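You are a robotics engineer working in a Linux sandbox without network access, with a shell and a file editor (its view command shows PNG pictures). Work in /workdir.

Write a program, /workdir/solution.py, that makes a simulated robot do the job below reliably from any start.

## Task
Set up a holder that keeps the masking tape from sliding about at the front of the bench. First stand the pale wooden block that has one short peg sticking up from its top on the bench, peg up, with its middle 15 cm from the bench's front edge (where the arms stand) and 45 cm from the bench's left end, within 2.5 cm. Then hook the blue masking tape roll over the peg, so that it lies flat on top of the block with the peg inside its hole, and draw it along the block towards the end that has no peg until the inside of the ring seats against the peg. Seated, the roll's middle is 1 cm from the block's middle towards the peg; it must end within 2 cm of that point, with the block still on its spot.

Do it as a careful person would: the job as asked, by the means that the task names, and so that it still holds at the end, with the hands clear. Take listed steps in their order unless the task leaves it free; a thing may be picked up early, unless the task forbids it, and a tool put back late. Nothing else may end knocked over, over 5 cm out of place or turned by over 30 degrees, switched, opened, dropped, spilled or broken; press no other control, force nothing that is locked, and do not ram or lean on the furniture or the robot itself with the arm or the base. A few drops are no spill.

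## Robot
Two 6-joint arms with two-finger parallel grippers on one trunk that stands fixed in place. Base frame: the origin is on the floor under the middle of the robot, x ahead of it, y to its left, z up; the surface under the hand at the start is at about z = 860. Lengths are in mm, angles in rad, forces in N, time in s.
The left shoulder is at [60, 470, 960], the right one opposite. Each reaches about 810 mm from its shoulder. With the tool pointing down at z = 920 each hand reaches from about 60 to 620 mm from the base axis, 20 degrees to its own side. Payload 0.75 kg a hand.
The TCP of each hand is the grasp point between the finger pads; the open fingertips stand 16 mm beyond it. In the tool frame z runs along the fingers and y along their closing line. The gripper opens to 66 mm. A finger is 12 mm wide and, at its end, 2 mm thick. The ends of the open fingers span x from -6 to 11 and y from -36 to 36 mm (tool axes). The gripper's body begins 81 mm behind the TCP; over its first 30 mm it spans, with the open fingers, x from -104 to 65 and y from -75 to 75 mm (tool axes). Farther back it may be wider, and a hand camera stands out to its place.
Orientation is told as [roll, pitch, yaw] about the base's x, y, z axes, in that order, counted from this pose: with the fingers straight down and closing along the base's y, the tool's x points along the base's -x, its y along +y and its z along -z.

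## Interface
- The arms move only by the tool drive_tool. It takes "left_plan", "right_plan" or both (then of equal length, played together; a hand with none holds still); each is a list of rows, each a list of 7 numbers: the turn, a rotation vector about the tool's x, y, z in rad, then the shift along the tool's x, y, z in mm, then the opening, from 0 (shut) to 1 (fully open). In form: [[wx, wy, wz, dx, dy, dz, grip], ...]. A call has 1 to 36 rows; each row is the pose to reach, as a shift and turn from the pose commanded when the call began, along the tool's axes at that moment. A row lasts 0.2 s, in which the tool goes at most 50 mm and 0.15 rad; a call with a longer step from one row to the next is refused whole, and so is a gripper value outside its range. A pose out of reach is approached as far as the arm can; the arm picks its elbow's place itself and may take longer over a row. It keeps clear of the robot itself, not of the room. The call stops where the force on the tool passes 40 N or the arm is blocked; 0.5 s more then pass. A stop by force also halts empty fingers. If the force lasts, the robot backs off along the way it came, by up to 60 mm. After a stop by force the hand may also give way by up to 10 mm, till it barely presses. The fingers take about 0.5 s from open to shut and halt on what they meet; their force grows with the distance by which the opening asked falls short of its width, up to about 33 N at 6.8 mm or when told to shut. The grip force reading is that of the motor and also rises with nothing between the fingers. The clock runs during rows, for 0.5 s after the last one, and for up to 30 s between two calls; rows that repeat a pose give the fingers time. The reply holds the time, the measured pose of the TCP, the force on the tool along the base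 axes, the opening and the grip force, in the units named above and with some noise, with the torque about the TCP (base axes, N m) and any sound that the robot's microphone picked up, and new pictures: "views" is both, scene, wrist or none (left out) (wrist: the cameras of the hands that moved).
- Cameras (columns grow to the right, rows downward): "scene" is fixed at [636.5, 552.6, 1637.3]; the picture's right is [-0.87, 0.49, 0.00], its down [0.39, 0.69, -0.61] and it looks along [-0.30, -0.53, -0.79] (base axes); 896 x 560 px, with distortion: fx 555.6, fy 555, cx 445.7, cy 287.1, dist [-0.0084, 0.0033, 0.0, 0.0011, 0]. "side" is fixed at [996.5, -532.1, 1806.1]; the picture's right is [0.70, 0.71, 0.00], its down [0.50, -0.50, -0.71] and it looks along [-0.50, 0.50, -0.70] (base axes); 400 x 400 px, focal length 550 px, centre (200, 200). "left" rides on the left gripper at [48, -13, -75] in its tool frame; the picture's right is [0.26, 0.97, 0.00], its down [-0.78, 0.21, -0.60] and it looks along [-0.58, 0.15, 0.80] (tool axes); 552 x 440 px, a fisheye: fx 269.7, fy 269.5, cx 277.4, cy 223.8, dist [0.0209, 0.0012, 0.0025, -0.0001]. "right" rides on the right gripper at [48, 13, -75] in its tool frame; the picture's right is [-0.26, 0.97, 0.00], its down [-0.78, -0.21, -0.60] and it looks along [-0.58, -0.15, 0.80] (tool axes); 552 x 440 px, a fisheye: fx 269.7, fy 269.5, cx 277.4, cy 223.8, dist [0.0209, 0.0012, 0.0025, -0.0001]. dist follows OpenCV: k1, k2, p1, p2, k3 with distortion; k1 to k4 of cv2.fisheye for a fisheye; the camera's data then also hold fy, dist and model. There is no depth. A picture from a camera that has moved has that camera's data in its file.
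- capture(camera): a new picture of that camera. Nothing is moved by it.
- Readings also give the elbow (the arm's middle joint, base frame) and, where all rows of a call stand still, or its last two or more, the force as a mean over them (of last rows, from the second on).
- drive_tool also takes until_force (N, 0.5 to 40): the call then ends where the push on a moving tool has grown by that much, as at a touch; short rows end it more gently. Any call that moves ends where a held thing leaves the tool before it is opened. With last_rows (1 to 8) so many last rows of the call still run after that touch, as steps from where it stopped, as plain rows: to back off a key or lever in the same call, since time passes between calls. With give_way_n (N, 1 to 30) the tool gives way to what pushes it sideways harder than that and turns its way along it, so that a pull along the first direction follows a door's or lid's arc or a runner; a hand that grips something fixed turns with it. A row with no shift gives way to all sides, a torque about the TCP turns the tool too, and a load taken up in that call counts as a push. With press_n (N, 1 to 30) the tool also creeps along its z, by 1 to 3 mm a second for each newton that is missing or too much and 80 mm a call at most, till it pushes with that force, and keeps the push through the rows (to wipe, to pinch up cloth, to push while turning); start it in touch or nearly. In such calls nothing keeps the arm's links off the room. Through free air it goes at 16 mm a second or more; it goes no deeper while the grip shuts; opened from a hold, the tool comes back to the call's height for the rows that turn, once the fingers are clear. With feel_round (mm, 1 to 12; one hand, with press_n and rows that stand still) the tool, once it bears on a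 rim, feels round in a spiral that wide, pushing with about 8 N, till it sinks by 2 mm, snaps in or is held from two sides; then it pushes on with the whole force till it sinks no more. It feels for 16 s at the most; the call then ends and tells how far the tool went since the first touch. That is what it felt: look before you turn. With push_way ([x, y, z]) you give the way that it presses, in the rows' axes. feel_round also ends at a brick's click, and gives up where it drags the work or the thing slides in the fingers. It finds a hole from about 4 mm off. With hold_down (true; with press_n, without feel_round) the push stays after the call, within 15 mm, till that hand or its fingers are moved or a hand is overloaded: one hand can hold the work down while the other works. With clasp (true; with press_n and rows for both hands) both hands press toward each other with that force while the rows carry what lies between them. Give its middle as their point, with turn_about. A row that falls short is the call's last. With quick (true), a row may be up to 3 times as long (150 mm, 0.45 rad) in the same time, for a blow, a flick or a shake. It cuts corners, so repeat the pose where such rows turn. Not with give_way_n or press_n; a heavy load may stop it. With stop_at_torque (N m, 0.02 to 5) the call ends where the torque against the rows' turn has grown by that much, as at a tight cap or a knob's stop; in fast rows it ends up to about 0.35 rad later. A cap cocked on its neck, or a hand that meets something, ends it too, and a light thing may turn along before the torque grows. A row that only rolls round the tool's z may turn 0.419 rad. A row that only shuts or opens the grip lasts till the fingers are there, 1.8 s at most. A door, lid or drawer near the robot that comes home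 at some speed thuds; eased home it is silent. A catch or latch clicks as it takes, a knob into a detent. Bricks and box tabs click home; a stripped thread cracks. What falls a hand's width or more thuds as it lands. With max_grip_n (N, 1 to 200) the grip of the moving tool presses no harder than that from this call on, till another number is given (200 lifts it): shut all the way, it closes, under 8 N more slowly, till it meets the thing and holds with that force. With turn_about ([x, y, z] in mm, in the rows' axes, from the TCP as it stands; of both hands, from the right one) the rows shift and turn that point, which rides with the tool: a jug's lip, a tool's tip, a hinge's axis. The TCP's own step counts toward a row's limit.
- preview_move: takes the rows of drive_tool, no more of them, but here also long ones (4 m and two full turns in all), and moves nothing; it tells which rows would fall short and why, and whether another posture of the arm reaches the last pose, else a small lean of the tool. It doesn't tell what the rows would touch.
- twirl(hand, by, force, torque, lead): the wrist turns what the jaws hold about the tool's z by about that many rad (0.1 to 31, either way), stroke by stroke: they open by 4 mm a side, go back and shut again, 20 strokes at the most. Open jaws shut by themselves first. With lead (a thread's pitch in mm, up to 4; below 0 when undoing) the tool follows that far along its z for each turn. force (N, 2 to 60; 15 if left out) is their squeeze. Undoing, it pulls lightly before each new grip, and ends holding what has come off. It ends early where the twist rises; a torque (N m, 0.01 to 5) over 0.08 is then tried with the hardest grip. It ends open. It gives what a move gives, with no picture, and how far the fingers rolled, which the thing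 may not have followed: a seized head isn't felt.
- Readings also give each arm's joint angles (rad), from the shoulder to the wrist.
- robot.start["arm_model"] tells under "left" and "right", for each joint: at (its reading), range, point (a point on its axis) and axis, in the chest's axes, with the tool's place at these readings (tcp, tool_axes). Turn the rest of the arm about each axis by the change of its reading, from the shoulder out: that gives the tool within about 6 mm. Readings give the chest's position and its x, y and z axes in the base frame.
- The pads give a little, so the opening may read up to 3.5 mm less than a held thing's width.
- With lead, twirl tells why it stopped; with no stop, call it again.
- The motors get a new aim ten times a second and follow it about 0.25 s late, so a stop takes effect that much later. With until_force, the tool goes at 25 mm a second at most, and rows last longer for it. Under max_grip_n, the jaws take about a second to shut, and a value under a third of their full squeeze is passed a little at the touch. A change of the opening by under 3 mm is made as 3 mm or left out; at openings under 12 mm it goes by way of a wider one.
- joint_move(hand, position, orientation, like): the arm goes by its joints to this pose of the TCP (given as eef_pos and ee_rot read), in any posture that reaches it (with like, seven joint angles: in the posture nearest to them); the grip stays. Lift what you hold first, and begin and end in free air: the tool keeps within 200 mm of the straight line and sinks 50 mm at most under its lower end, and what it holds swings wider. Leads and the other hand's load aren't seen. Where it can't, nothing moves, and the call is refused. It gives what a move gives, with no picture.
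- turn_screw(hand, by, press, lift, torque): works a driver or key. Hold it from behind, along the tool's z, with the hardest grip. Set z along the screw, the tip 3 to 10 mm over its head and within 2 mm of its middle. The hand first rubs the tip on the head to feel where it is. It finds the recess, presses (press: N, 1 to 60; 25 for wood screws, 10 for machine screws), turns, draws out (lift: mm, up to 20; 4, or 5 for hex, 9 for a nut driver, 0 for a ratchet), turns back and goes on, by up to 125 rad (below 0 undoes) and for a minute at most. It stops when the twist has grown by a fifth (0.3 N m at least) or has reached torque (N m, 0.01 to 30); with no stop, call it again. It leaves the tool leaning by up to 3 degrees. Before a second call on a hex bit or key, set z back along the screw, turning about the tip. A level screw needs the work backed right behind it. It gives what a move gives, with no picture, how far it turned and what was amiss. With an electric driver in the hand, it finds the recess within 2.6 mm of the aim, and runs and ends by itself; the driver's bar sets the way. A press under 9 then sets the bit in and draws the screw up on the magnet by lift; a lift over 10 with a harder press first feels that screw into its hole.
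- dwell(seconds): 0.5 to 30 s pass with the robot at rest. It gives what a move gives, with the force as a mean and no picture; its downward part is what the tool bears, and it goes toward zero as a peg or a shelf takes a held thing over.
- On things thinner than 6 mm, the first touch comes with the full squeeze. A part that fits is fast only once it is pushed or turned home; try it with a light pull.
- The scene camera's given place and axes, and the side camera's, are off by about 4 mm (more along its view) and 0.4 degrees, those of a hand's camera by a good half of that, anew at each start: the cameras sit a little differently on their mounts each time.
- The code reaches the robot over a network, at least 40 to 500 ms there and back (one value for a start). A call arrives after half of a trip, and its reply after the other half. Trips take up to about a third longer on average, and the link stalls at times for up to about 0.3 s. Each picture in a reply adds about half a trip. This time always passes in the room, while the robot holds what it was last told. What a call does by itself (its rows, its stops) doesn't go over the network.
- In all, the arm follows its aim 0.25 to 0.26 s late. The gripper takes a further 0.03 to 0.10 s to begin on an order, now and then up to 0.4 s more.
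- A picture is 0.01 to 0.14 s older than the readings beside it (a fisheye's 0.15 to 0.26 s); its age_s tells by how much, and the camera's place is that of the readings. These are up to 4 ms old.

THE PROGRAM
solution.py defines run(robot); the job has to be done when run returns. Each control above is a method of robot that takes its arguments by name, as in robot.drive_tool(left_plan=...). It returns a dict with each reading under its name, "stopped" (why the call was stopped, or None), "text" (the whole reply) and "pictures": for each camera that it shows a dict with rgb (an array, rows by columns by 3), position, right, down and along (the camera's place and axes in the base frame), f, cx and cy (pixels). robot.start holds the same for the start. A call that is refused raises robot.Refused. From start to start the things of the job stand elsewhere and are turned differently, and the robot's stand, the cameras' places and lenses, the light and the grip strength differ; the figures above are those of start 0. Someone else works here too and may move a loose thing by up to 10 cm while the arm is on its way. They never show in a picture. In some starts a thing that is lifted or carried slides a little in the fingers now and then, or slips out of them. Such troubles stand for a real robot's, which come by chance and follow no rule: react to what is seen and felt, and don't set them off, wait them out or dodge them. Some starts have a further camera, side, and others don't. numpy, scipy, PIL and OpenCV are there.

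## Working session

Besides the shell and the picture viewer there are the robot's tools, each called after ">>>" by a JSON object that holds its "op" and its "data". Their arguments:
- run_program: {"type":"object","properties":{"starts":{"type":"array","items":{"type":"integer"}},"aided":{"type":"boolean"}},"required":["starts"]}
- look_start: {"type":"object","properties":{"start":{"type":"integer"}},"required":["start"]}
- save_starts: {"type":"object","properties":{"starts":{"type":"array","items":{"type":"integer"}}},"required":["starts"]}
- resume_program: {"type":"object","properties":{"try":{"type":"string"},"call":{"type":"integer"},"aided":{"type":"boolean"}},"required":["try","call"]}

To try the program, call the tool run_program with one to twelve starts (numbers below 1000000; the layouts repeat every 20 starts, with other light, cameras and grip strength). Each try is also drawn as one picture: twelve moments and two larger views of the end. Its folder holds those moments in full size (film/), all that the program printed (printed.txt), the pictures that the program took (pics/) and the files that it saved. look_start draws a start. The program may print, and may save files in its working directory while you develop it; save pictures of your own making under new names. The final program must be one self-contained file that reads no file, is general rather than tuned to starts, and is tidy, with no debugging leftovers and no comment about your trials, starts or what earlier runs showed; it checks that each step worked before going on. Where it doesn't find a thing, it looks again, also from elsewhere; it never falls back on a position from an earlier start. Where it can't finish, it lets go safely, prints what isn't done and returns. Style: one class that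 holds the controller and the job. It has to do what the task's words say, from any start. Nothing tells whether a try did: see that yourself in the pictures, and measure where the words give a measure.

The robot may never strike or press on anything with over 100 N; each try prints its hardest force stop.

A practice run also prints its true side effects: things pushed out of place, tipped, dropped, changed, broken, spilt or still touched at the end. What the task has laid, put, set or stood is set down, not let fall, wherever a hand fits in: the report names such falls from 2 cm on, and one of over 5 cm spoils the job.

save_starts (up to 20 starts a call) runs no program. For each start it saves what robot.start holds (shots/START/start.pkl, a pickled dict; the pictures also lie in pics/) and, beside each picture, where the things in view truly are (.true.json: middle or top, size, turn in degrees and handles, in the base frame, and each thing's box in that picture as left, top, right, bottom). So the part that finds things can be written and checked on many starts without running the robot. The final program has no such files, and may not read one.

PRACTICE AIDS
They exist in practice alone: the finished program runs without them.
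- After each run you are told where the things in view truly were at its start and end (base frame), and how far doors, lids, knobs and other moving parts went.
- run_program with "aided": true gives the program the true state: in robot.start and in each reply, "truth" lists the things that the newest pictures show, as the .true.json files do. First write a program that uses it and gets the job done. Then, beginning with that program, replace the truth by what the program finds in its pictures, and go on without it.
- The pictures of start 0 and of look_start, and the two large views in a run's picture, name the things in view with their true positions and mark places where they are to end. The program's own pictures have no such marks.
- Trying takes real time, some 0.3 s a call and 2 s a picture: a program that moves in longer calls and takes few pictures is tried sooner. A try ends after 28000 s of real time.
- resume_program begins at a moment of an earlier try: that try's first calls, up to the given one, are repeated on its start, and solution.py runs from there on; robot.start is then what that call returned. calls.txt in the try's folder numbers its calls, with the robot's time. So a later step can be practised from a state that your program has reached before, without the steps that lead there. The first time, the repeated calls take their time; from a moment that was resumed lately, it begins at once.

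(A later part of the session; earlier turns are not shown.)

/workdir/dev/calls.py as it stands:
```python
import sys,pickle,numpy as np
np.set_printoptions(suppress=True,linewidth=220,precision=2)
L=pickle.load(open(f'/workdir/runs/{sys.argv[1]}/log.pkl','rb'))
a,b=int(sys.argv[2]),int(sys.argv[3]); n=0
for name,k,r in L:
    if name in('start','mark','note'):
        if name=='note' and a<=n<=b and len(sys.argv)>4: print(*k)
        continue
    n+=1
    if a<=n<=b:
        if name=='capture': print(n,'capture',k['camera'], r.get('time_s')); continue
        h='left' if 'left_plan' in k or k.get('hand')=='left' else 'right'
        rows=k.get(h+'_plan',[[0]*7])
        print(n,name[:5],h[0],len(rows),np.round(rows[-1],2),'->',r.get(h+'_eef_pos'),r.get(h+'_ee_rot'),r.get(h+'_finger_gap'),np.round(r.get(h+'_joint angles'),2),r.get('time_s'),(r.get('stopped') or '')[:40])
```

>>> {"op": "run_program", "data": {"starts": [25,8,47,5,16,39], "aided": true}}

```text
start 25: the program ran to its end; ended at 168 s after 146 calls; force stops 0; side effects: none; picture: runs/008_start25/film.png
truly, at the start (base frame, mm): dowelled rail middle [389.0, -258.0, 880.0], turned -90.0 degrees; front of the bench top [450.0, -550.0, 860.0], turned -90.0 degrees; masking tape middle [403.0, 226.0, 872.0], turned -117.0 degrees; dowel peg middle [389.0, -298.0, 900.0], slid to 0.0 (shut 0.0, open 18.0); bench dog middle [650.0, -25.0, 886.0], turned -90.0 degrees
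truly, at the end (base frame, mm): dowelled rail middle [468.0, 2.0, 880.0], turned -91.0 degrees; front of the bench top [450.0, -550.0, 860.0], turned -90.0 degrees; masking tape middle [471.0, -6.0, 912.0], turned -166.0 degrees
truly, parts that move: dowel peg slides from 0 (shut) to 18 (open) mm: 0 at the start, 0 to 0 on the way, 0 at the end; top drawer unit drawer slides from 0 (shut) to 445 (open) mm: 0 at the start, 0 to 0 on the way, 0 at the end; second drawer unit drawer slides from 0 (shut) to 445 (open) mm: 0 at the start, 0 to 0 on the way, 0 at the end
164.0 t2
      roll vis 0.48 match 0.98 [465.1 -36.3 900.6] [157.4  -0.7  -0.4]
  # 105 scene rail [468, 0, 880] y-91.0 t0 tape [469, -30, 912] y-164.0 t0
      roll vis 1.00 match 1.00 [470.7 -27.4 891.8] [-0.  -0.4  0.3]
> seat_roll #105 right [473.06 -24.14 900.    -0.     0.     0.  ]
> see_holder #105 left [472.27   6.26 860.    -1.59   0.     0.  ] [473.06 -24.14 900.    -3.16   0.     0.  ] 0.52
  # 109 left rail [468, 0, 880] y-91.0 t0 tape [469, -30, 912] y-164.0 t0
      roll vis 0.86 match 1.00 [464.2 -35.1 899.3] [-181.     0.5   -0.5]
      block vis 0.60 match 0.82 [462.9  -4.8 859.3] [-92.9   0.   -0. ]
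      block vis 0.60 match 0.84 [463.   -4.8 859.3] [-92.9   0.   -0. ]
< holder play 22.8 way 23.0
> draw_roll #109 left [462.95  -4.81 859.32  -1.62   0.    -0.  ] [463.2  -35.88 899.32  -3.19   0.     0.  ] 0.52
  # 112 left rail [468, 0, 880] y-91.0 t0 tape [469, -30, 912] y-164.0 t0
      roll vis 0.70 match 1.00 [463.2 -34.8 899.6] [-183.     0.2    0.5]
  # 119 left rail [468, 0, 880] y-91.0 t0 tape [469, -30, 912] y-164.0 t0
      roll vis 0.69 match 0.98 [463.5 -36.1 899.3] [-183.2    0.    -0.2]
  # 122 left rail [468, 0, 880] y-91.0 t0 tape [469, -30, 912] y-164.0 t0
      roll vis 0.60 match 0.92 [463.2 -36.3 899.4] [-183.7    0.1    0.1]
  # 125 left rail [468, 1, 880] y-91.0 t0 tape [466, -22, 912] y-167.0 t0
      roll vis 0.58 match 0.96 [460.  -28.1 899.8] [-184.     0.3    0.2]
  # 128 left rail [468, 1, 880] y-91.0 t0 tape [469, -11, 912] y-167.0 t0
      roll vis 0.61 match 0.95 [463.3 -17.3 899.6] [-184.2    0.3   -0. ]
  # 131 left rail [468, 1, 880] y-91.0 t0 tape [471, -7, 912] y-167.0 t0
      roll vis 0.61 match 0.97 [465.2 -12.9 899.6] [-184.4    0.3   -0.1]
  # 134 left rail [468, 2, 880] y-91.0 t0 tape [471, -6, 912] y-166.0 t0
      roll vis 0.62 match 0.98 [465.4 -12.  899.7] [-184.5    0.2   -0. ]
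> see_holder #140 left [463.24  -5.01 859.34  -1.62   0.     0.  ] [465.36 -12.   899.71  -3.19   0.     0.  ] 0.52
  # 144 left rail [468, 2, 880] y-91.0 t0 tape [471, -6, 912] y-166.0 t0
      roll vis 0.90 match 1.00 [466.4 -11.9 900.5] [-183.     0.    -0.2]
      block vis 0.47 match 0.92 [463.6  -3.6 860.4] [-92.3   0.   -0. ]
< holder play 0.1 way 0.2
> holder_is_on_spot #145 left
  # 146 scene rail [468, 2, 880] y-91.0 t0 tape [471, -6, 912] y-166.0 t0
      roll vis 1.00 match 1.00 [472.9  -2.8 892.2] [-0.  -0.5  0.1]
Done: the block is on its spot and the roll is seated against the peg.
calls 146 time 167.7

start 8: the program ran to its end; ended at 170 s after 151 calls; force stops 0; side effects: none; picture: runs/008_start8/film.png
truly, at the start (base frame, mm): dowelled rail middle [401.0, -224.0, 880.0], turned -90.0 degrees; front of the bench top [450.0, -550.0, 860.0], turned -90.0 degrees; masking tape middle [473.0, 152.0, 872.0], turned 85.0 degrees; dowel peg middle [401.0, -264.0, 900.0], slid to 0.0 (shut 0.0, open 18.0); bench dog middle [650.0, -25.0, 886.0], turned -90.0 degrees; pine lid panel middle [705.0, -253.0, 868.0], turned -90.0 degrees
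truly, at the end (base frame, mm): dowelled rail middle [517.0, -40.0, 880.0], turned -90.0 degrees; front of the bench top [450.0, -550.0, 860.0], turned -90.0 degrees; masking tape middle [443.0, 209.0, 872.0], turned 96.0 degrees; dowel peg middle [517.0, -80.0, 900.0], slid to 0.0 (shut 0.0, open 18.0)
truly, parts that move: dowel peg slides from 0 (shut) to 18 (open) mm: 0 at the start, 0 to 0 on the way, 0 at the end; top drawer unit drawer slides from 0 (shut) to 445 (open) mm: 0 at the start, 0 to 0 on the way, 0 at the end; second drawer unit drawer slides from 0 (shut) to 445 (open) mm: 0 at the start, 0 to 0 on the way, 0 at the end
  0.7]
  # 135 scene rail [517, -40, 880] y-90.0 t0 tape [443, 209, 872] y96.0 t0
      block vis 1.00 match 1.00 [524.3 -34.  860. ] [-89.7  -0.    0. ]
> move_block #135 right [449.83 215.06 860.    -0.     0.     0.  ]
Looking again, as the block is out of reach.
> recover #135 right
  # 137 scene rail [517, -40, 880] y-90.0 t0 tape [443, 209, 872] y96.0 t0
      roll vis 0.90 match 1.00 [449.6 215.  859.3] [ 0.  -0.1  0.7]
  # 138 scene rail [517, -40, 880] y-90.0 t0 tape [443, 209, 872] y96.0 t0
      block vis 1.00 match 1.00 [524.3 -34.  860. ] [-89.7  -0.    0. ]
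> move_block #138 right [449.81 215.06 860.     0.     0.     0.  ]
Looking again, as the block is out of reach.
> recover #138 right
  # 140 scene rail [517, -40, 880] y-90.0 t0 tape [443, 209, 872] y96.0 t0
      roll vis 0.90 match 1.00 [449.5 215.  859.1] [ 0.  -0.1  0.7]
  # 141 scene rail [517, -40, 880] y-90.0 t0 tape [443, 209, 872] y96.0 t0
      block vis 1.00 match 1.00 [524.3 -34.1 860. ] [-89.7  -0.    0. ]
> move_block #141 right [449.83 215.06 860.     0.     0.     0.  ]
Looking again, as the block is out of reach.
> recover #141 right
  # 143 scene rail [517, -40, 880] y-90.0 t0 tape [443, 209, 872] y96.0 t0
      roll vis 0.90 match 1.00 [449.6 215.  859.3] [ 0.  -0.1  0.8]
  # 144 scene rail [517, -40, 880] y-90.0 t0 tape [443, 209, 872] y96.0 t0
      block vis 1.00 match 1.00 [524.3 -34.1 860. ] [-89.7  -0.    0. ]
> move_block #144 right [449.81 215.07 860.     0.     0.     0.  ]
Looking again, as the block is out of reach.
> recover #144 right
  # 146 scene rail [517, -40, 880] y-90.0 t0 tape [443, 209, 872] y96.0 t0
      roll vis 0.90 match 1.00 [449.6 215.  859.3] [-0.  -0.   0.7]
  # 147 scene rail [517, -40, 880] y-90.0 t0 tape [443, 209, 872] y96.0 t0
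      block vis 1.00 match 1.00 [524.3 -34.  860. ] [-89.7  -0.    0. ]
> move_block #147 right [449.84 215.08 860.    -0.     0.     0.  ]
Looking again, as the block is out of reach.
> recover #147 right
  # 149 scene rail [517, -40, 880] y-90.0 t0 tape [443, 209, 872] y96.0 t0
      roll vis 0.90 match 1.00 [449.6 215.  859.3] [ 0.  -0.1  0.7]
  # 150 scene rail [517, -40, 880] y-90.0 t0 tape [443, 209, 872] y96.0 t0
      block vis 1.00 match 1.00 [524.3 -34.1 860. ] [-89.7  -0.    0. ]
> move_block #150 right [449.82 215.07 860.     0.     0.     0.  ]
Looking again, as the block is out of reach.
> recover #150 right
Not done: the block is not on its spot, and the roll is not hooked on.
calls 151 time 169.5

start 47: the program ran to its end; ended at 159 s after 141 calls; force stops 0; side effects: none; picture: runs/008_start47/film.png
truly, at the start (base frame, mm): dowelled rail middle [362.0, -86.0, 880.0], turned -90.0 degrees; front of the bench top [450.0, -500.0, 860.0], turned -90.0 degrees; masking tape middle [412.0, 290.0, 872.0], turned 70.0 degrees; dowel peg middle [362.0, -126.0, 900.0], slid to 0.0 (shut 0.0, open 18.0); pine lid panel middle [604.0, -175.0, 868.0], turned -90.0 degrees; bench dog middle [650.0, 25.0, 886.0], turned -90.0 degrees
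truly, at the end (base frame, mm): dowelled rail middle [469.0, 51.0, 880.0], turned -90.0 degrees; front of the bench top [450.0, -500.0, 860.0], turned -90.0 degrees; masking tape middle [472.0, 44.0, 912.0], turned 23.0 degrees; sanding block middle [574.0, -515.0, 875.0], turned -19.0 degrees; walnut panel middle [599.0, -365.0, 868.0], turned -90.0 degrees; oil dish middle [559.0, -620.0, 875.0], turned -82.0 degrees
truly, parts that move: dowel peg slides from 0 (shut) to 18 (open) mm: 0 at the start, 0 to 0 on the way, 0 at the end; top drawer unit drawer slides from 0 (shut) to 445 (open) mm: 0 at the start, 0 to 0 on the way, 0 at the end; second drawer unit drawer slides from 0 (shut) to 445 (open) mm: 0 at the start, 0 to 0 on the way, 0 at the end
ape [471, 24, 913] y24.0 t1
      roll vis 0.48 match 1.00 [471.5  29.5 900. ] [159.9   0.4   0.5]
  # 99 scene rail [469, 50, 880] y-90.0 t0 tape [472, 24, 912] y24.0 t0
      roll vis 1.00 match 1.00 [476.2  23.7 898.2] [-0.  -0.6  0.5]
> seat_roll #99 right [476.84  24.45 900.    -0.     0.     0.  ]
> see_holder #99 left [474.4   50.74 860.    -1.56   0.     0.  ] [476.84  24.45 900.    -3.13   0.     0.  ] 0.26
  # 103 left rail [469, 50, 880] y-90.0 t0 tape [472, 24, 912] y24.0 t0
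      roll vis 0.95 match 1.00 [471.6  31.8 899.7] [-179.6    1.2   -0.1]
      block vis 0.61 match 0.86 [469.5  55.6 860.1] [-89.9   0.   -0. ]
      block vis 0.61 match 0.86 [469.5  55.6 860.1] [-89.9   0.   -0. ]
< holder play 17.8 way 17.9
> draw_roll #103 left [469.5   55.58 860.1   -1.57   0.    -0.  ] [471.4   29.64 900.1   -3.14   0.     0.  ] 0.26
  # 108 left rail [469, 50, 880] y-90.0 t0 tape [472, 24, 912] y24.0 t0
      roll vis 0.76 match 1.00 [471.   29.2 900.2] [-180.    -0.2    0.4]
  # 114 left rail [469, 50, 880] y-90.0 t0 tape [472, 24, 912] y24.0 t0
      roll vis 0.69 match 0.99 [471.6  29.2 900. ] [-180.3    0.2   -0.2]
  # 117 left rail [469, 50, 880] y-90.0 t0 tape [471, 24, 912] y24.0 t0
      roll vis 0.62 match 1.00 [471.7  29.5 899.9] [-180.3    0.3   -0.3]
  # 120 left rail [469, 50, 880] y-90.0 t0 tape [473, 33, 912] y23.0 t0
      roll vis 0.62 match 0.99 [472.9  38.1 899.7] [-180.5    0.2   -0.3]
  # 123 left rail [469, 50, 880] y-90.0 t0 tape [472, 43, 912] y23.0 t0
      roll vis 0.61 match 0.99 [472.2  47.9 899.7] [-180.6    0.2   -0.3]
  # 126 left rail [469, 50, 880] y-90.0 t0 tape [472, 43, 912] y23.0 t0
      roll vis 0.62 match 0.99 [472.4  48.1 899.9] [-180.7    0.3   -0.2]
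  # 129 left rail [469, 51, 880] y-90.0 t0 tape [472, 44, 912] y23.0 t0
      roll vis 0.61 match 0.99 [472.   49.4 899.7] [-180.9    0.2   -0.2]
> see_holder #136 left [469.68  55.19 859.98  -1.57   0.     0.  ] [471.98  49.43 899.66  -3.14   0.     0.  ] 0.26
  # 139 left rail [469, 51, 880] y-90.0 t0 tape [472, 44, 912] y23.0 t0
      roll vis 0.94 match 1.00 [473.   50.6 900.1] [-180.     0.3   -0.3]
      block vis 0.48 match 0.94 [469.7  57.4 860. ] [-89.8   0.   -0. ]
< holder play -0.8 way -0.7
> holder_is_on_spot #140 left
  # 141 scene rail [469, 51, 880] y-90.0 t0 tape [472, 44, 912] y23.0 t0
      roll vis 1.00 match 1.00 [476.9  44.2 898.7] [-0.  -0.6  0.3]
Done: the block is on its spot and the roll is seated against the peg.
calls 141 time 159.1

start 5: the program ran to its end; ended at 177 s after 156 calls; force stops 0; side effects: none; picture: runs/008_start5/film.png
truly, at the start (base frame, mm): dowelled rail middle [389.0, -258.0, 880.0], turned -90.0 degrees; front of the bench top [450.0, -550.0, 860.0], turned -90.0 degrees; masking tape middle [403.0, 226.0, 872.0], turned -117.0 degrees; dowel peg middle [389.0, -298.0, 900.0], slid to 0.0 (shut 0.0, open 18.0); bench dog middle [650.0, -25.0, 886.0], turned -90.0 degrees; pine lid panel middle [705.0, -257.0, 868.0], turned -90.0 degrees
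truly, at the end (base frame, mm): dowelled rail middle [468.0, 12.0, 880.0], turned -90.0 degrees; front of the bench top [450.0, -550.0, 860.0], turned -90.0 degrees; masking tape middle [475.0, 3.0, 912.0], turned -153.0 degrees
truly, parts that move: dowel peg slides from 0 (shut) to 18 (open) mm: 0 at the start, 0 to 0 on the way, 0 at the end; top drawer unit drawer slides from 0 (shut) to 445 (open) mm: 0 at the start, 0 to 0 on the way, 0 at the end; second drawer unit drawer slides from 0 (shut) to 445 (open) mm: 0 at the start, 0 to 0 on the way, 0 at the end
-156.0 t2
      roll vis 0.48 match 1.00 [469.5 -26.8 905.5] [157.9  -0.8   0.1]
  # 116 scene rail [467, 9, 880] y-90.0 t0 tape [470, -24, 912] y-156.0 t0
      roll vis 1.00 match 1.00 [473.1 -24.5 903.3] [-0.8  0.4  0.1]
> seat_roll #116 right [472.05 -21.54 900.    -0.01   0.     0.  ]
> see_holder #116 left [468.68  11.27 860.    -1.57   0.     0.  ] [472.05 -21.54 900.    -3.14   0.     0.  ] 0.52
  # 120 left rail [467, 9, 880] y-90.0 t0 tape [470, -24, 912] y-156.0 t0
      roll vis 0.86 match 1.00 [469.1 -25.5 904.1] [-180.3    0.7   -0.5]
      block vis 0.60 match 0.82 [465.8   6.5 864.2] [-92.4   0.   -0. ]
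      block vis 0.60 match 0.82 [465.8   6.5 864.2] [-92.4   0.   -0. ]
< holder play 24.2 way 25.1
> draw_roll #120 left [465.82   6.49 864.19  -1.61   0.    -0.  ] [468.22 -26.78 904.19  -3.18   0.     0.  ] 0.52
  # 123 left rail [467, 9, 880] y-90.0 t0 tape [470, -24, 912] y-156.0 t0
      roll vis 0.68 match 1.00 [467.8 -25.9 904.7] [-182.4    0.     0.7]
  # 129 left rail [467, 9, 880] y-90.0 t0 tape [470, -24, 912] y-156.0 t0
      roll vis 0.69 match 0.98 [468.4 -26.7 904.5] [-182.8    0.2   -0.3]
  # 132 left rail [467, 9, 880] y-90.0 t0 tape [469, -22, 912] y-156.0 t0
      roll vis 0.59 match 0.96 [467.1 -25.4 904.4] [-182.9    0.3   -0.2]
  # 135 left rail [467, 9, 880] y-90.0 t0 tape [471, -12, 912] y-155.0 t0
      roll vis 0.60 match 0.96 [468.9 -14.8 904.7] [-183.     0.5   -0.2]
  # 138 left rail [467, 9, 880] y-90.0 t0 tape [474, -2, 912] y-154.0 t0
      roll vis 0.61 match 0.95 [472.   -5.1 904.8] [-183.2    0.4   -0.2]
  # 141 left rail [467, 10, 880] y-90.0 t0 tape [475, 1, 912] y-154.0 t0
      roll vis 0.61 match 0.95 [472.3  -2.4 904.7] [-183.3    0.5   -0.2]
  # 144 left rail [468, 11, 880] y-90.0 t0 tape [475, 3, 912] y-153.0 t0
      roll vis 0.61 match 0.97 [472.6  -0.7 904.6] [-183.4    0.4   -0.1]
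> see_holder #150 left [465.96   6.56 864.46  -1.61   0.     0.  ] [472.62  -0.66 904.62  -3.18   0.     0.  ] 0.52
  # 154 left rail [468, 12, 880] y-90.0 t0 tape [475, 3, 912] y-153.0 t0
      roll vis 0.88 match 1.00 [474.    0.  905.1] [-182.4    0.    -0.5]
      block vis 0.41 match 0.94 [466.2   9.4 864.8] [-91.5   0.   -0. ]
< holder play 0.4 way 1.2
> holder_is_on_spot #155 left
  # 156 scene rail [468, 12, 880] y-90.0 t0 tape [475, 3, 912] y-153.0 t0
      roll vis 1.00 match 1.00 [476.9   4.7 901.1] [-4.6  0.3  0.2]
Done: the block is on its spot and the roll is seated against the peg.
calls 156 time 176.9

start 16: the program ran to its end; ended at 246 s after 175 calls; force stops 0; side effects: none; picture: runs/008_start16/film.png
truly, at the start (base frame, mm): dowelled rail middle [394.0, -132.0, 880.0], turned -90.0 degrees; front of the bench top [450.0, -500.0, 860.0], turned -90.0 degrees; masking tape middle [469.0, 259.0, 872.0], turned 172.0 degrees; dowel peg middle [394.0, -172.0, 900.0], slid to 0.0 (shut 0.0, open 18.0); pine lid panel middle [610.0, -175.0, 868.0], turned -90.0 degrees; bench dog middle [650.0, 25.0, 886.0], turned -90.0 degrees
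truly, at the end (base frame, mm): dowelled rail middle [473.0, 48.0, 880.0], turned -89.0 degrees; front of the bench top [450.0, -500.0, 860.0], turned -90.0 degrees; masking tape middle [480.0, 39.0, 912.0], turned 130.0 degrees; sanding block middle [580.0, -515.0, 875.0], turned -19.0 degrees; walnut panel middle [605.0, -365.0, 868.0], turned -90.0 degrees; oil dish middle [565.0, -620.0, 875.0], turned -82.0 degrees
truly, parts that move: dowel peg slides from 0 (shut) to 18 (open) mm: 0 at the start, 0 to 0 on the way, 0 at the end; top drawer unit drawer slides from 0 (shut) to 445 (open) mm: 0 at the start, 0 to 0 on the way, 0 at the end; second drawer unit drawer slides from 0 (shut) to 445 (open) mm: 0 at the start, 0 to 0 on the way, 0 at the end
 924.9] gap 17.5
  # 132 left rail [473, 45, 880] y-89.0 t0 tape [479, 13, 913] y129.0 t1
      roll vis 0.50 match 0.97 [478.6  11.7 903.6] [158.9   0.2   0.1]
  # 136 scene rail [473, 45, 880] y-89.0 t0 tape [479, 13, 912] y129.0 t0
      roll vis 1.00 match 1.00 [478.    5.1 890.2] [ 0.  -0.7 -0.1]
> seat_roll #136 right [477.97  11.94 900.     0.     0.     0.  ]
> see_holder #136 left [471.88  43.77 860.    -1.55   0.     0.  ] [477.97  11.94 900.    -3.12   0.     0.  ] 0.35
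  # 140 left rail [473, 45, 880] y-89.0 t0 tape [479, 13, 912] y129.0 t0
      roll vis 0.94 match 1.00 [481.5  10.6 906.2] [-178.7   -0.    -1.1]
      block vis 0.64 match 0.93 [475.2  42.5 865.2] [-91.   0.  -0.]
< holder play 22.4 way 23.7
> draw_roll #140 left [475.16  42.47 865.25  -1.59   0.    -0.  ] [479.59  10.66 905.25  -3.16   0.     0.  ] 0.35
  # 143 left rail [473, 45, 880] y-89.0 t0 tape [479, 13, 912] y129.0 t0
      roll vis 0.71 match 1.00 [478.1  12.5 904.8] [-181.    -0.     0.6]
  # 149 left rail [473, 45, 880] y-89.0 t0 tape [479, 13, 912] y129.0 t0
      roll vis 0.68 match 0.99 [478.3  11.5 904.5] [-181.2    0.2   -0.4]
  # 152 left rail [473, 46, 880] y-89.0 t0 tape [478, 14, 912] y129.0 t0
      roll vis 0.60 match 0.99 [477.8  11.2 904.6] [-181.4    0.1   -0.3]
  # 155 left rail [473, 46, 880] y-89.0 t0 tape [478, 23, 912] y128.0 t0
      roll vis 0.61 match 0.99 [477.7  21.1 904.1] [-181.5    0.2   -0.3]
  # 158 left rail [473, 46, 880] y-89.0 t0 tape [479, 32, 912] y129.0 t0
      roll vis 0.61 match 0.97 [478.7  29.6 904.6] [-181.5    0.2   -0.2]
  # 161 left rail [473, 46, 880] y-89.0 t0 tape [480, 38, 912] y130.0 t0
      roll vis 0.60 match 0.96 [479.   35.3 904.4] [-181.6    0.2   -0.2]
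  # 164 left rail [473, 47, 880] y-89.0 t0 tape [480, 39, 912] y130.0 t0
      roll vis 0.60 match 0.97 [479.2  36.5 904.4] [-181.7    0.3   -0.2]
> see_holder #170 left [473.87  43.34 864.53  -1.59   0.     0.  ] [479.21  36.51 904.36  -3.16   0.     0.  ] 0.35
  # 173 left rail [473, 48, 880] y-89.0 t0 tape [480, 39, 912] y130.0 t0
      roll vis 0.94 match 1.00 [482.3  36.6 905.2] [-181.     0.1   -0.5]
      block vis 0.52 match 0.94 [474.9  45.  864.8] [-90.8   0.   -0. ]
< holder play -0.1 way 0.5
> holder_is_on_spot #174 left
  # 175 scene rail [473, 48, 880] y-89.0 t0 tape [480, 39, 912] y130.0 t0
      roll vis 1.00 match 1.00 [479.2  32.  891.5] [ 0.  -0.7 -0.1]
Done: the block is on its spot and the roll is seated against the peg.
calls 175 time 245.2

start 39: the program ran to its end; ended at 263 s after 179 calls; force stops 0; side effects: none; picture: runs/008_start39/film.png
truly, at the start (base frame, mm): dowelled rail middle [414.0, -151.0, 880.0], turned -90.0 degrees; front of the bench top [400.0, -550.0, 860.0], turned -90.0 degrees; masking tape middle [479.0, 165.0, 872.0], turned 5.0 degrees; dowel peg middle [414.0, -191.0, 900.0], slid to 0.0 (shut 0.0, open 18.0); bench dog middle [600.0, -25.0, 886.0], turned -90.0 degrees; pine lid panel middle [655.0, -157.0, 868.0], turned -90.0 degrees
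truly, at the end (base frame, mm): dowelled rail middle [422.0, -1.0, 880.0], turned -90.0 degrees; front of the bench top [400.0, -550.0, 860.0], turned -90.0 degrees; masking tape middle [423.0, -8.0, 912.0], turned -32.0 degrees; sanding block middle [625.0, -497.0, 875.0], turned -19.0 degrees; dowel peg middle [422.0, -41.0, 900.0], slid to 0.0 (shut 0.0, open 18.0); walnut panel middle [650.0, -357.0, 868.0], turned -90.0 degrees; oil dish middle [610.0, -612.0, 875.0], turned -82.0 degrees
truly, parts that move: dowel peg slides from 0 (shut) to 18 (open) mm: 0 at the start, 0 to 0 on the way, 0 at the end; top drawer unit drawer slides from 0 (shut) to 445 (open) mm: 0 at the start, 0 to 0 on the way, 0 at the end; second drawer unit drawer slides from 0 (shut) to 445 (open) mm: 0 at the start, 0 to 0 on the way, 0 at the end
-35.0 t0
      roll vis 0.48 match 1.00 [417.3 -32.2 904.6] [160.3   0.9   1.1]
  # 139 scene rail [422, -2, 880] y-90.0 t0 tape [418, -29, 912] y-36.0 t0
      roll vis 1.00 match 1.00 [414.4 -30.  894.8] [-0.  0.  1.]
> seat_roll #139 right [418.21 -31.24 900.    -0.     0.     0.  ]
> see_holder #139 left [422.23  -3.95 860.    -1.58   0.     0.  ] [418.21 -31.24 900.    -3.15   0.     0.  ] 0.35
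  # 143 left rail [422, -2, 880] y-90.0 t0 tape [418, -29, 912] y-36.0 t0
      roll vis 0.92 match 1.00 [414.3 -28.4 901.1] [-180.4    1.3    1.1]
      block vis 0.60 match 0.96 [419.5  -3.5 862.5] [-89.9   0.   -0. ]
< holder play 18.6 way 19.1
> draw_roll #143 left [419.48  -3.51 862.5   -1.57   0.    -0.  ] [416.17 -30.58 902.5   -3.14   0.     0.  ] 0.35
  # 146 left rail [422, -2, 880] y-90.0 t0 tape [418, -29, 912] y-36.0 t0
      roll vis 0.72 match 1.00 [417.1 -31.9 902.9] [-179.9   -0.6    0.4]
  # 152 left rail [422, -2, 880] y-90.0 t0 tape [418, -29, 912] y-36.0 t0
      roll vis 0.69 match 0.99 [417.8 -31.6 902.7] [-180.     0.3   -0.5]
  # 155 left rail [422, -2, 880] y-90.0 t0 tape [418, -29, 912] y-36.0 t0
      roll vis 0.59 match 0.99 [418.2 -31.7 902.6] [-180.1    0.4   -0.4]
  # 158 left rail [422, -2, 880] y-90.0 t0 tape [419, -23, 912] y-36.0 t0
      roll vis 0.56 match 0.99 [420.  -25.6 902.6] [-180.1    0.2   -0.6]
  # 161 left rail [422, -2, 880] y-90.0 t0 tape [422, -14, 912] y-34.0 t0
      roll vis 0.61 match 1.00 [422.4 -16.7 902.9] [-180.2    0.1   -0.7]
  # 164 left rail [422, -2, 880] y-90.0 t0 tape [423, -10, 912] y-33.0 t0
      roll vis 0.62 match 1.00 [423.7 -12.2 902.7] [-180.2    0.2   -0.7]
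  # 167 left rail [422, -2, 880] y-90.0 t0 tape [423, -8, 912] y-32.0 t0
      roll vis 0.61 match 1.00 [424.  -10.5 903. ] [-180.3    0.2   -0.6]
> see_holder #174 left [421.11  -4.54 862.75  -1.57   0.     0.  ] [424.01 -10.5  903.02  -3.14   0.     0.  ] 0.35
  # 177 left rail [422, -1, 880] y-90.0 t0 tape [423, -8, 912] y-32.0 t0
      roll vis 0.93 match 1.00 [422.4  -8.5 903.3] [-180.     0.5   -0.3]
      block vis 0.49 match 0.90 [420.2  -2.3 863.3] [-89.4   0.   -0. ]
      block vis 0.49 match 0.90 [420.2  -2.3 863.3] [-89.4   0.   -0. ]
< holder play -0.9 way -0.9
> holder_is_on_spot #178 left
  # 179 scene rail [422, -1, 880] y-90.0 t0 tape [423, -8, 912] y-32.0 t0
      roll vis 1.00 match 1.00 [420.3  -8.8 895.3] [-0.1  0.1  0.9]
Done: the block is on its spot and the roll is seated against the peg.
calls 179 time 262.6
```

```bash
cd /workdir/runs; head -100 008_start8/printed.txt | cut -c1-130 | grep -v "roll vis 0.9"; for s in 16 39 25 47 5; do echo == $s; grep -E "^> (move|hook|seat|recover)|Looking|SHORT|STOP|While|< find" 008_start$s/printed.txt | cut -c1-150; done
```

```text
  # 3 scene rail [401, -224, 880] y-90.0 t0 tape [473, 152, 872] y85.0 t0
> find_spot #3 right [479.62 157.93 860.     0.     0.     0.  ]
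  # 4 scene rail [401, -224, 880] y-90.0 t0 tape [473, 152, 872] y85.0 t0
      edge vis 1.00 match 1.00 [327.4  51.  860. ] [180.1   0.    0. ]
  # 5 side rail [401, -224, 880] y-90.0 t0 tape [473, 152, 872] y85.0 t0
      roll vis 1.00 match 1.00 [478.7 155.6 860. ] [-1.3  0.   0. ]
      edge vis 1.00 match 1.00 [455.5 453.9 860. ] [90.1 -0.   0. ]
< find_spot #5 [477.49   3.96 860.    -1.57   0.     0.  ] tcp [ 274.8 -396.2 1079.3] gap 66.0
  # 6 scene rail [401, -224, 880] y-90.0 t0 tape [473, 152, 872] y85.0 t0
      block vis 1.00 match 1.00 [ 408.3 -217.7  860. ] [-90.1  -0.    0. ]
> move_block #6 right [479.62 157.93 860.     0.     0.     0.  ]
> take #6 right block [ 408.3  -217.72  860.     -1.57    0.      0.  ] 0.0 0.44
  # 10 right rail [401, -224, 880] y-90.0 t0 tape [473, 152, 872] y85.0 t0
      block vis 1.00 match 1.00 [ 402.  -232.4  854.4] [-83.7  -3.5  -0.5]
  # 14 right rail [401, -224, 880] y-90.0 t0 tape [473, 152, 872] y85.0 t0
      block vis 1.00 match 0.98 [ 398.7 -223.8  854.6] [-83.2   0.1  -0.1]
  # 22 right rail [401, -224, 880] y-90.0 t0 tape [473, 152, 872] y85.0 t0
      block vis 0.76 match 0.90 [ 396.7 -222.6  854.8] [-82.7   0.4   0.4]
      block vis 0.76 match 0.90 [ 396.7 -222.6  854.8] [-82.7   0.4   0.3]
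< take #22 [-9.73 -6.2  -5.38  0.12  0.    0.  ] tcp [ 398.4 -222.6  884.4] gap 49.4
> carry #22 right [464.3  -13.32 889.62  -1.45   0.     0.  ]
  # 26 right rail [400, -224, 917] y-90.0 t1 tape [473, 152, 872] y85.0 t0
      block vis 0.83 match 0.36 [ 393.3 -223.8  888.8] [-78.1   0.1  -5.3]
      block vis 0.73 match 0.85 [ 396.9 -222.6  891. ] [-82.6   1.    0.1]
  # 30 right rail [465, -13, 917] y-88.0 t1 tape [473, 152, 872] y85.0 t0
      block vis 0.57 match 0.26 [455.7 -12.5 891.5] [-102.7    2.2  -12.5]
      block vis 0.74 match 0.84 [465.1 -12.8 890.1] [-82.9  -0.2   0.2]
> set_down #30 right [464.3  -13.32 854.62  -1.45   0.     0.  ]
< set_down #42 None tcp [467.1  -9.5 882.2] gap 49.4
  # 44 right rail [467, -10, 880] y-89.0 t0 tape [473, 152, 872] y85.0 t0
      block vis 0.74 match 0.27 [445.3 -14.  852.5] [-103.    -6.8    6.2]
      block vis 0.76 match 0.90 [466.3  -9.9 852.5] [-83.1  -0.2  -1.1]
  # 51 scene rail [467, -10, 880] y-89.0 t0 tape [473, 152, 872] y85.0 t0
  # 52 scene rail [467, -10, 880] y-89.0 t0 tape [473, 152, 872] y85.0 t0
      block vis 1.00 match 0.99 [473.7  -4.2 860. ] [-89.  -0.   0.]
> move_block #52 right [479.67 157.87 860.     0.     0.     0.  ]
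> take #52 right block [473.67  -4.22 860.    -1.55   0.     0.  ] 0.0 0.61
  # 56 right rail [467, -10, 880] y-89.0 t0 tape [473, 152, 872] y85.0 t0
      block vis 1.00 match 1.00 [471.6  -9.1 851.6] [-83.9  -0.4  -1.5]
  # 65 right rail [517, -40, 880] y-90.0 t0 tape [473, 152, 872] y85.0 t0
      block vis 0.76 match 0.98 [519.4 -32.6 851.8] [-84.1   0.5  -1.1]
Looking again, as the block has been moved.
> recover #65 right
  # 70 scene rail [517, -40, 880] y-90.0 t0 tape [473, 152, 872] y85.0 t0
  # 71 scene rail [517, -40, 880] y-90.0 t0 tape [473, 152, 872] y85.0 t0
      block vis 1.00 match 1.00 [524.3 -34.  860. ] [-89.7  -0.    0. ]
> move_block #71 right [479.63 157.92 860.     0.     0.     0.  ]
> move_roll_aside #71 right [479.63 157.92 860.     0.     0.     0.  ]
> take #71 left roll [479.63 157.92 860.    -2.62   0.     0.  ] 0.0 0.26
  # 75 left rail [517, -40, 880] y-90.0 t0 tape [473, 152, 872] y85.0 t0
      roll vis 0.84 match 1.00 [481.1 161.2 857.2] [-150.1    0.9   -0.2]
  # 78 left rail [517, -40, 880] y-90.0 t0 tape [473, 152, 872] y85.0 t0
      roll vis 0.79 match 0.91 [481.2 157.9 858. ] [-150.1    0.5    0. ]
  # 86 left rail [517, -40, 880] y-90.0 t0 tape [479, 155, 874] y96.0 t2
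      roll vis 0.51 match 0.99 [488.  159.1 860.6] [-150.2   -0.6   -1.4]
< take #86 [ 1.63 -0.72 -1.58 -0.    0.    0.  ] tcp [458.7 198.1 880.1] gap 16.5
> carry #86 left [448.72 213.19 941.42  -2.62   0.     0.  ]
  # 90 left rail [517, -40, 880] y-90.0 t0 tape [481, 156, 958] y96.0 t2
      roll vis 0.49 match 1.00 [489.2 160.2 944. ] [-150.2   -0.4   -1.4]
  # 94 left rail [517, -40, 880] y-90.0 t0 tape [439, 208, 959] y96.0 t1
      roll vis 0.52 match 0.99 [447.7 213.1 944.9] [-150.3   -0.4   -0.1]
> set_down #94 left [448.72 213.19 858.42  -2.62   0.     0.  ]
< set_down #106 None tcp [423.6 251.5 880.1] gap 16.5
  # 108 left rail [517, -40, 880] y-90.0 t0 tape [443, 209, 873] y96.0 t1
      roll vis 0.49 match 0.98 [451.7 212.7 859.6] [-150.6    0.1   -0.4]
  # 113 scene rail [517, -40, 880] y-90.0 t0 tape [443, 209, 872] y96.0 t0
  # 114 scene rail [517, -40, 880] y-90.0 t0 tape [443, 209, 872] y96.0 t0
      block vis 1.00 match 1.00 [524.3 -34.  860. ] [-89.7  -0.    0. ]
> move_block #114 right [449.85 215.08 860.     0.     0.     0.  ]
Looking again, as the block is out of reach.
> recover #114 right
  # 116 scene rail [517, -40, 880] y-90.0 t0 tape [443, 209, 872] y96.0 t0
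  # 117 scene rail [517, -40, 880] y-90.0 t0 tape [443, 209, 872] y96.0 t0
      block vis 1.00 match 1.00 [524.3 -34.1 860. ] [-89.7  -0.    0. ]
> move_block #117 right [449.81 215.05 860.     0.     0.     0.  ]
Looking again, as the block is out of reach.
> recover #117 right
  # 119 scene rail [517, -40, 880] y-90.0 t0 tape [443, 209, 872] y96.0 t0
  # 120 scene rail [517, -40, 880] y-90.0 t0 tape [443, 209, 872] y96.0 t0
      block vis 1.00 match 1.00 [524.3 -34.1 860. ] [-89.7  -0.    0. ]
> move_block #120 right [449.84 215.07 860.    -0.     0.     0.  ]
Looking again, as the block is out of reach.
> recover #120 right
  # 122 scene rail [517, -40, 880] y-90.0 t0 tape [443, 209, 872] y96.0 t0
  # 123 scene rail [517, -40, 880] y-90.0 t0 tape [443, 209, 872] y96.0 t0
      block vis 1.00 match 1.00 [524.3 -34.1 860. ] [-89.7  -0.    0. ]
> move_block #123 right [449.83 215.07 860.     0.     0.     0.  ]
Looking again, as the block is out of reach.
> recover #123 right
  # 125 scene rail [517, -40, 880] y-90.0 t0 tape [443, 209, 872] y96.0 t0
  # 126 scene rail [517, -40, 880] y-90.0 t0 tape [443, 209, 872] y96.0 t0
== 16
< find_spot #5 [470.12  45.09 860.    -1.57   0.     0.  ] tcp [ 272.6 -397.7 1076.6] gap 66.0
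> move_block #6 right [467.36 255.61 860.     0.     0.     0.  ]
> move_block #47 right [467.31 255.62 860.     0.     0.     0.  ]
> hook_roll #94 right [467.36 255.6  860.     0.     0.     0.  ]
> seat_roll #136 right [477.97  11.94 900.     0.     0.     0.  ]
== 39
< find_spot #5 [420.18  -3.21 860.    -1.57   0.     0.  ] tcp [ 273.4 -398.4 1079.7] gap 66.0
> move_block #6 right [479.51 163.45 860.    -0.     0.     0.  ]
Looking again, as the block has been moved.
> recover #13 right
> move_block #19 right [479.5  163.45 860.    -0.     0.     0.  ]
  # 39 STOPPED stopped in row 4 (right hand): the held thing left the tool; the commanded pose is now the measured one
Looking again, as the block slipped out of the fingers.
> recover #39 right
> move_block #45 right [479.49 163.46 860.    -0.     0.     0.  ]
  # 81 SHORT w 1 (row 1: the arm can't take that pose from this posture; short by 0.0 mm and 0.087 rad)
> hook_roll #88 right [479.54 163.43 860.     0.     0.     0.  ]
> seat_roll #139 right [418.21 -31.24 900.    -0.     0.     0.  ]
== 25
< find_spot #9 [475.06   4.54 860.    -1.56   0.     0.  ] tcp [ 276.3  395.7 1077.1] gap 66.0
> move_block #10 left [405.09 230.63 860.    -0.     0.     0.  ]
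> hook_roll #51 right [405.15 230.64 860.     0.     0.     0.  ]
> seat_roll #105 right [473.06 -24.14 900.    -0.     0.     0.  ]
== 47
< find_spot #5 [473.16  49.57 860.    -1.57   0.     0.  ] tcp [ 270.4 -395.9 1079.7] gap 66.0
> move_block #6 right [414.5  290.98 860.    -0.     0.     0.  ]
> hook_roll #49 right [414.48 290.97 860.    -0.     0.     0.  ]
> seat_roll #99 right [476.84  24.45 900.    -0.     0.     0.  ]
== 5
< find_spot #5 [470.17   3.51 860.    -1.57   0.     0.  ] tcp [ 273.3 -397.9 1079.3] gap 66.0
> move_block #6 right [402.52 229.66 860.    -0.     0.     0.  ]
Looking again, as the block has been moved.
> recover #13 right
> move_block #19 right [402.54 229.68 860.    -0.     0.     0.  ]
> hook_roll #62 right [402.53 229.66 860.     0.     0.     0.  ]
> seat_roll #116 right [472.05 -21.54 900.    -0.01   0.     0.  ]
```

```bash
cd /workdir/runs; sed -n 8,60p 008_start39/printed.txt | cut -c1-150; cd ../dev;  python3 calls.py 008_start8 52 66 | cut -c1-190; python3 calls.py 008_start39 36 42| cut -c1-190; python3 calls.py 008_start39 78 85| cut -c1-190; grep -A12 "> take #6" ../runs/008_start5/printed.txt | cut -c1-120
```

```text
  # 5 side rail [414, -151, 880] y-90.0 t0 tape [479, 165, 872] y5.0 t0
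      roll vis 0.91 match 0.97 [479.2 159.1 860. ] [-3.3 -0.   0. ]
< find_spot #5 [420.18  -3.21 860.    -1.57   0.     0.  ] tcp [ 273.4 -398.4 1079.7] gap 66.0
  # 6 scene rail [414, -151, 880] y-90.0 t0 tape [479, 165, 872] y5.0 t0
      block vis 1.00 match 1.00 [ 414.7 -153.1  860. ] [-90.3   0.    0. ]
> move_block #6 right [479.51 163.45 860.    -0.     0.     0.  ]
> take #6 right block [ 414.67 -153.12  860.     -1.58    0.      0.  ] 0.0 0.26
  # 9 right rail [414, -151, 880] y-90.0 t0 tape [479, 165, 872] y5.0 t0
      block vis 1.00 match 0.93 [ 415.3 -146.6  864.6] [-88.7   1.1  -1.3]
  # 13 right rail [423, -250, 880] y-90.0 t0 tape [479, 165, 872] y5.0 t0
      block vis 1.00 match 0.71 [ 423.9 -247.9  863.5] [-88.7   0.5   0.6]
Looking again, as the block has been moved.
> recover #13 right
  # 18 scene rail [423, -250, 880] y-90.0 t0 tape [479, 165, 872] y5.0 t0
      roll vis 1.00 match 1.00 [476.  165.9 854.5] [-0.   0.3  0.5]
  # 19 scene rail [423, -250, 880] y-90.0 t0 tape [479, 165, 872] y5.0 t0
      block vis 1.00 match 1.00 [ 423.9 -252.1  860. ] [-89.9   0.    0. ]
> move_block #19 right [479.5  163.45 860.    -0.     0.     0.  ]
> take #19 right block [ 423.89 -252.11  860.     -1.57    0.      0.  ] 0.0 0.26
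  # 22 right rail [423, -250, 880] y-90.0 t0 tape [479, 165, 872] y5.0 t0
      block vis 1.00 match 0.97 [ 424.3 -250.   863.6] [-88.6  -0.3  -0.8]
  # 26 right rail [423, -250, 880] y-90.0 t0 tape [479, 165, 872] y5.0 t0
      block vis 1.00 match 0.94 [ 422.8 -249.9  863.2] [-88.7   0.1   0.4]
  # 34 right rail [423, -250, 880] y-90.0 t0 tape [479, 165, 872] y5.0 t0
      block vis 0.72 match 0.58 [ 423.3 -253.5  863. ] [-88.9   0.1   0.1]
      block vis 0.73 match 0.58 [ 423.5 -253.5  863. ] [-88.9   0.1  -0.1]
< take #34 [-0.5   2.09  3.17  0.02  0.    0.  ] tcp [ 423.3 -249.5  891.9] gap 49.5
> carry #34 right [419.68  -1.12 898.17  -1.55   0.     0.  ]
  # 38 right rail [425, -250, 915] y-90.0 t0 tape [479, 165, 872] y5.0 t0
      block vis 0.73 match 0.52 [ 427.8 -253.8  899.2] [-89.4   0.8  -3.9]
      block vis 0.73 match 0.55 [ 427.7 -253.9  899.1] [-89.4   0.8  -3.8]
  # 39 STOPPED stopped in row 4 (right hand): the held thing left the tool; the commanded pose is now the measured one
Looking again, as the block slipped out of the fingers.
> recover #39 right
  # 44 scene rail [428, -229, 880] y-93.0 t0 tape [479, 165, 872] y5.0 t0
      roll vis 1.00 match 1.00 [475.9 165.9 854.4] [-0.   0.4  0.5]
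  # 45 scene rail [428, -229, 880] y-93.0 t0 tape [479, 165, 872] y5.0 t0
      block vis 1.00 match 1.00 [ 428.9 -231.2  860. ] [-93.4  -0.    0. ]
> move_block #45 right [479.49 163.46 860.    -0.     0.     0.  ]
> take #45 right block [ 428.85 -231.24  860.     -1.63    0.      0.  ] 0.0 0.26
  # 49 right rail [428, -229, 880] y-93.0 t0 tape [479, 165, 872] y5.0 t0
      block vis 1.00 match 0.97 [ 428.2 -228.8  863.7] [-92.3  -0.1   0.1]
  # 53 right rail [428, -229, 880] y-93.0 t0 tape [479, 165, 872] y5.0 t0
      block vis 1.00 match 0.97 [ 428.7 -229.   863.5] [-92.4   0.4  -0.4]
  # 61 right rail [427, -229, 880] y-94.0 t0 tape [479, 165, 872] y5.0 t0
      block vis 0.72 match 0.77 [ 427.8 -229.3  863. ] [-92.7  -0.2   0.5]
      block vis 0.72 match 0.78 [ 427.8 -229.2  863. ] [-92.7  -0.3   0.5]
< take #61 [-0.73  1.59  3.53  0.02  0.    0.  ] tcp [ 427.9 -229.6  892.6] gap 49.5
> carry #61 right [419.44  -1.61 898.53  -1.55   0.     0.  ]
  # 65 right rail [430, -230, 898] y-94.0 t2 tape [479, 165, 872] y5.0 t0
      block vis 0.72 match 0.32 [ 428.9 -221.4  888.6] [-92.1   5.6   0.1]
      block vis 0.73 match 0.28 [ 427.2 -230.6  894.6] [-92.6  -0.8   1.3]
  # 69 right rail [421, -2, 893] y-90.0 t4 tape [479, 165, 872] y5.0 t0
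52 capture scene None
53 drive r 20 [  -0.66    0.31    2.28 -421.67  138.82  106.09    1.  ] -> [470.4, -10.9, 991.5] [0.009, 0.541, -1.543] 66.0 [0.71 0.73 0.   0.77 0.42 1.29 2.21] 61.0 
54 drive r 1 [-0.    0.01  0.    2.28  3.34  9.01  1.  ] -> [474.2, -4.9, 986.2] [0.012, 0.546, -1.552] 66.0 [0.72 0.76 0.   0.74 0.42 1.28 2.22] 61.8 
55 dwell r 1 [0 0 0 0 0 0 0] -> [474.3, -4.7, 986.3] [0.012, 0.546, -1.552] 66.0 [0.72 0.76 0.   0.74 0.42 1.28 2.22] 62.9 
56 capture right None
57 drive r 2 [  0.03  -0.    -0.09 -27.39  -6.71  37.76   1.  ] -> [469.2, -3.9, 943.2] [0.04, 0.552, -1.436] 66.0 [0.72 0.77 0.   0.88 0.47 1.18 2.05] 64.2 
58 drive r 1 [ 0.   -0.01  0.01 -5.28 -1.74  0.79  1.  ] -> [467.3, -8.3, 929.9] [0.028, 0.532, -1.45] 66.0 [0.72 0.77 0.   0.92 0.46 1.16 2.05] 65.0 
59 drive r 1 [-0.    0.01 -0.    5.09  0.95 -8.38  1.  ] -> [467.1, -8.0, 934.5] [0.021, 0.532, -1.45] 66.0 [0.72 0.77 0.   0.9  0.46 1.18 2.06] 65.8 
60 drive r 1 [-0.01  0.01 -0.    2.49  1.04 -4.56  1.  ] -> [467.9, -8.8, 934.7] [0.023, 0.533, -1.452] 66.0 [0.71 0.77 0.   0.9  0.46 1.18 2.06] 66.5 
61 drive r 1 [-0.01  0.01 -0.01  3.18  0.38 -3.92  1.  ] -> [468.8, -8.8, 932.4] [0.03, 0.534, -1.447] 66.0 [0.71 0.77 0.   0.91 0.46 1.16 2.05] 67.3 
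62 drive r 1 [-0.    0.01 -0.    4.53 -0.36 -5.83  1.  ] -> [467.5, -8.7, 933.3] [0.022, 0.534, -1.45] 66.0 [0.71 0.77 0.   0.9  0.46 1.18 2.05] 68.1 
63 drive r 1 [-0.01  0.01 -0.    3.85  0.9  -5.11  1.  ] -> [467.7, -8.0, 941.9] [0.03, 0.544, -1.45] 66.0 [0.71 0.76 0.   0.9  0.46 1.18 2.06] 68.8 
64 dwell r 1 [0 0 0 0 0 0 0] -> [467.5, -7.4, 942.7] [0.031, 0.546, -1.449] 66.0 [0.71 0.75 0.   0.9  0.47 1.18 2.06] 69.9 
65 capture right None
66 drive r 3 [0. 0. 0. 0. 0. 0. 1.] -> [467.6, -7.6, 943.3] [0.031, 0.546, -1.449] 66.0 [0.71 0.75 0.   0.9  0.47 1.18 2.06] 71.5 
36 drive r 2 [ -0.04   0.02  -0.01   8.12   6.75 -19.19   0.  ] -> [425.0, -250.1, 926.5] [0.025, 0.291, -1.545] 49.5 [0.42 0.22 0.   1.77 0.3  1.03 1.83] 58.1 
37 dwell r 1 [0 0 0 0 0 0 0] -> [425.6, -249.9, 927.5] [0.027, 0.291, -1.545] 49.5 [0.42 0.22 0.   1.77 0.3  1.03 1.83] 59.5 
38 capture right None
39 drive r 13 [  0.     0.    -0.   238.38  -0.74  73.25   0.  ] -> [425.0, -176.8, 944.5] [0.06, 0.305, -1.529] 0.0 [0.58 0.28 0.   1.62 0.27 1.04 2.  ] 62.5 stopped in row 4 (right hand): 
40 drive r 3 [0. 0. 0. 0. 0. 0. 1.] -> [424.9, -177.4, 944.3] [0.059, 0.302, -1.527] 65.6 [0.58 0.28 0.   1.62 0.26 1.05 2.  ] 64.4 
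41 drive r 3 [  0.     0.     0.    10.72   2.04 -33.99   1.  ] -> [423.1, -177.2, 965.5] [0.033, 0.293, -1.535] 65.6 [0.58 0.27 0.   1.56 0.26 1.14 2.03] 65.9 
42 drive r 1 [ -0.02   0.01  -0.01   4.09   2.62 -13.78   1.  ] -> [424.6, -177.2, 981.3] [0.061, 0.304, -1.524] 65.6 [0.58 0.25 0.   1.54 0.25 1.16 2.03] 67.0 
78 drive r 1 [ 0.    0.    0.    1.77 -0.04 -6.98  0.  ] -> [420.5, -0.4, 911.4] [0.047, 0.316, -1.541] 49.5 [0.86 0.72 0.   1.   0.19 1.16 2.35] 119.9 
79 dwell r 1 [0 0 0 0 0 0 0] -> [420.5, -0.4, 911.4] [0.047, 0.316, -1.541] 49.5 [0.86 0.72 0.   1.   0.19 1.16 2.35] 121.3 
80 capture right None
81 drive r 3 [0. 0. 0. 0. 0. 0. 1.] -> [420.5, -0.4, 911.7] [0.047, 0.316, -1.541] 66.0 [0.86 0.72 0.   1.   0.19 1.16 2.35] 124.2 
82 drive r 5 [  0.     0.     0.    21.23   3.05 -64.85   1.  ] -> [413.5, -11.0, 921.0] [0.023, 0.293, -1.545] 66.0 [0.85 0.69 0.   1.03 0.19 1.2  2.35] 126.1 
83 drive r 5 [ -0.02   0.02  -0.    28.21   9.79 -52.45   1.  ] -> [422.7, -1.0, 999.9] [0.071, 0.34, -1.534] 66.0 [0.85 0.68 0.   0.78 0.18 1.38 2.39] 128.0 
84 drive r 2 [ 0.02 -0.02  0.01 -5.98 -3.53 18.79  1.  ] -> [421.5, 0.3, 989.6] [0.063, 0.324, -1.536] 66.0 [0.86 0.7  0.   0.78 0.18 1.38 2.39] 129.3 
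85 drive r 1 [ 0.01 -0.01  0.   -3.61 -1.44  8.86  1.  ] -> [420.3, 0.4, 982.0] [0.049, 0.318, -1.54] 66.0 [0.86 0.7  0.   0.79 0.18 1.38 2.39] 130.4 
> take #6 right block [ 390.84 -259.49  860.     -1.57    0.      0.  ] 0.0 0.44
  # 10 right rail [389, -258, 880] y-90.0 t0 tape [403, 226, 872] y-117.0 t0
      block vis 1.00 match 1.00 [ 387.6 -248.7  865.1] [-95.9   3.6   2.6]
  # 13 right rail [486, -264, 880] y-93.0 t0 tape [403, 226, 872] y-117.0 t0
      block vis 0.46 match 0.99 [ 490.5 -274.1  863.7] [-99.8   0.    0.1]
Looking again, as the block has been moved.
> recover #13 right
  # 18 scene rail [486, -264, 880] y-93.0 t0 tape [403, 226, 872] y-117.0 t0
      roll vis 1.00 match 1.00 [403.  228.3 861.1] [-0.   0.2  0.1]
  # 19 scene rail [486, -264, 880] y-93.0 t0 tape [403, 226, 872] y-117.0 t0
      block vis 0.94 match 0.96 [ 489.3 -264.8  860. ] [-93.1   0.    0. ]
> move_block #19 right [402.54 229.68 860.    -0.     0.     0.  ]
> take #19 right block [ 489.34 -264.75  860.     -1.62    0.      0.  ] 0.0 0.44
--
> take #62 left roll [402.53 229.66 860.    -2.62   0.     0.  ] 0.0 0.44
  # 65 left rail [467, 9, 880] y-90.0 t0 tape [403, 226, 872] y-117.0 t0
      roll vis 0.71 match 1.00 [404.2 222.  865.8] [-150.    -2.1   -1.1]
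  # 69 left rail [467, 9, 880] y-90.0 t0 tape [403, 226, 872] y-117.0 t0
      roll vis 0.73 match 0.97 [402.  224.9 863.3] [-150.2    0.5    0. ]
  # 77 left rail [467, 9, 880] y-90.0 t0 tape [409, 235, 873] y-104.0 t1
      roll vis 0.52 match 1.00 [408.1 231.7 864.3] [-150.3    0.5   -0.4]
< take #77 [-0.5  -5.42  3.68 -0.    0.    0.  ] tcp [378.2 265.9 886.3] gap 15.3
> carry #77 left [387.63 -85.67 946.68  -3.5    0.     0.  ]
  # 81 left rail [467, 9, 880] y-90.0 t0 tape [408, 234, 956] y-105.0 t1
      roll vis 0.53 match 0.99 [407.7 231.4 947.5] [-150.8    0.5   -0.4]
  # 85 left rail [467, 9, 880] y-90.0 t0 tape [388, -83, 957] y-155.0 t1
      roll vis 0.47 match 1.00 [386.1 -86.1 948.2] [159.2  -0.4   0.1]
```

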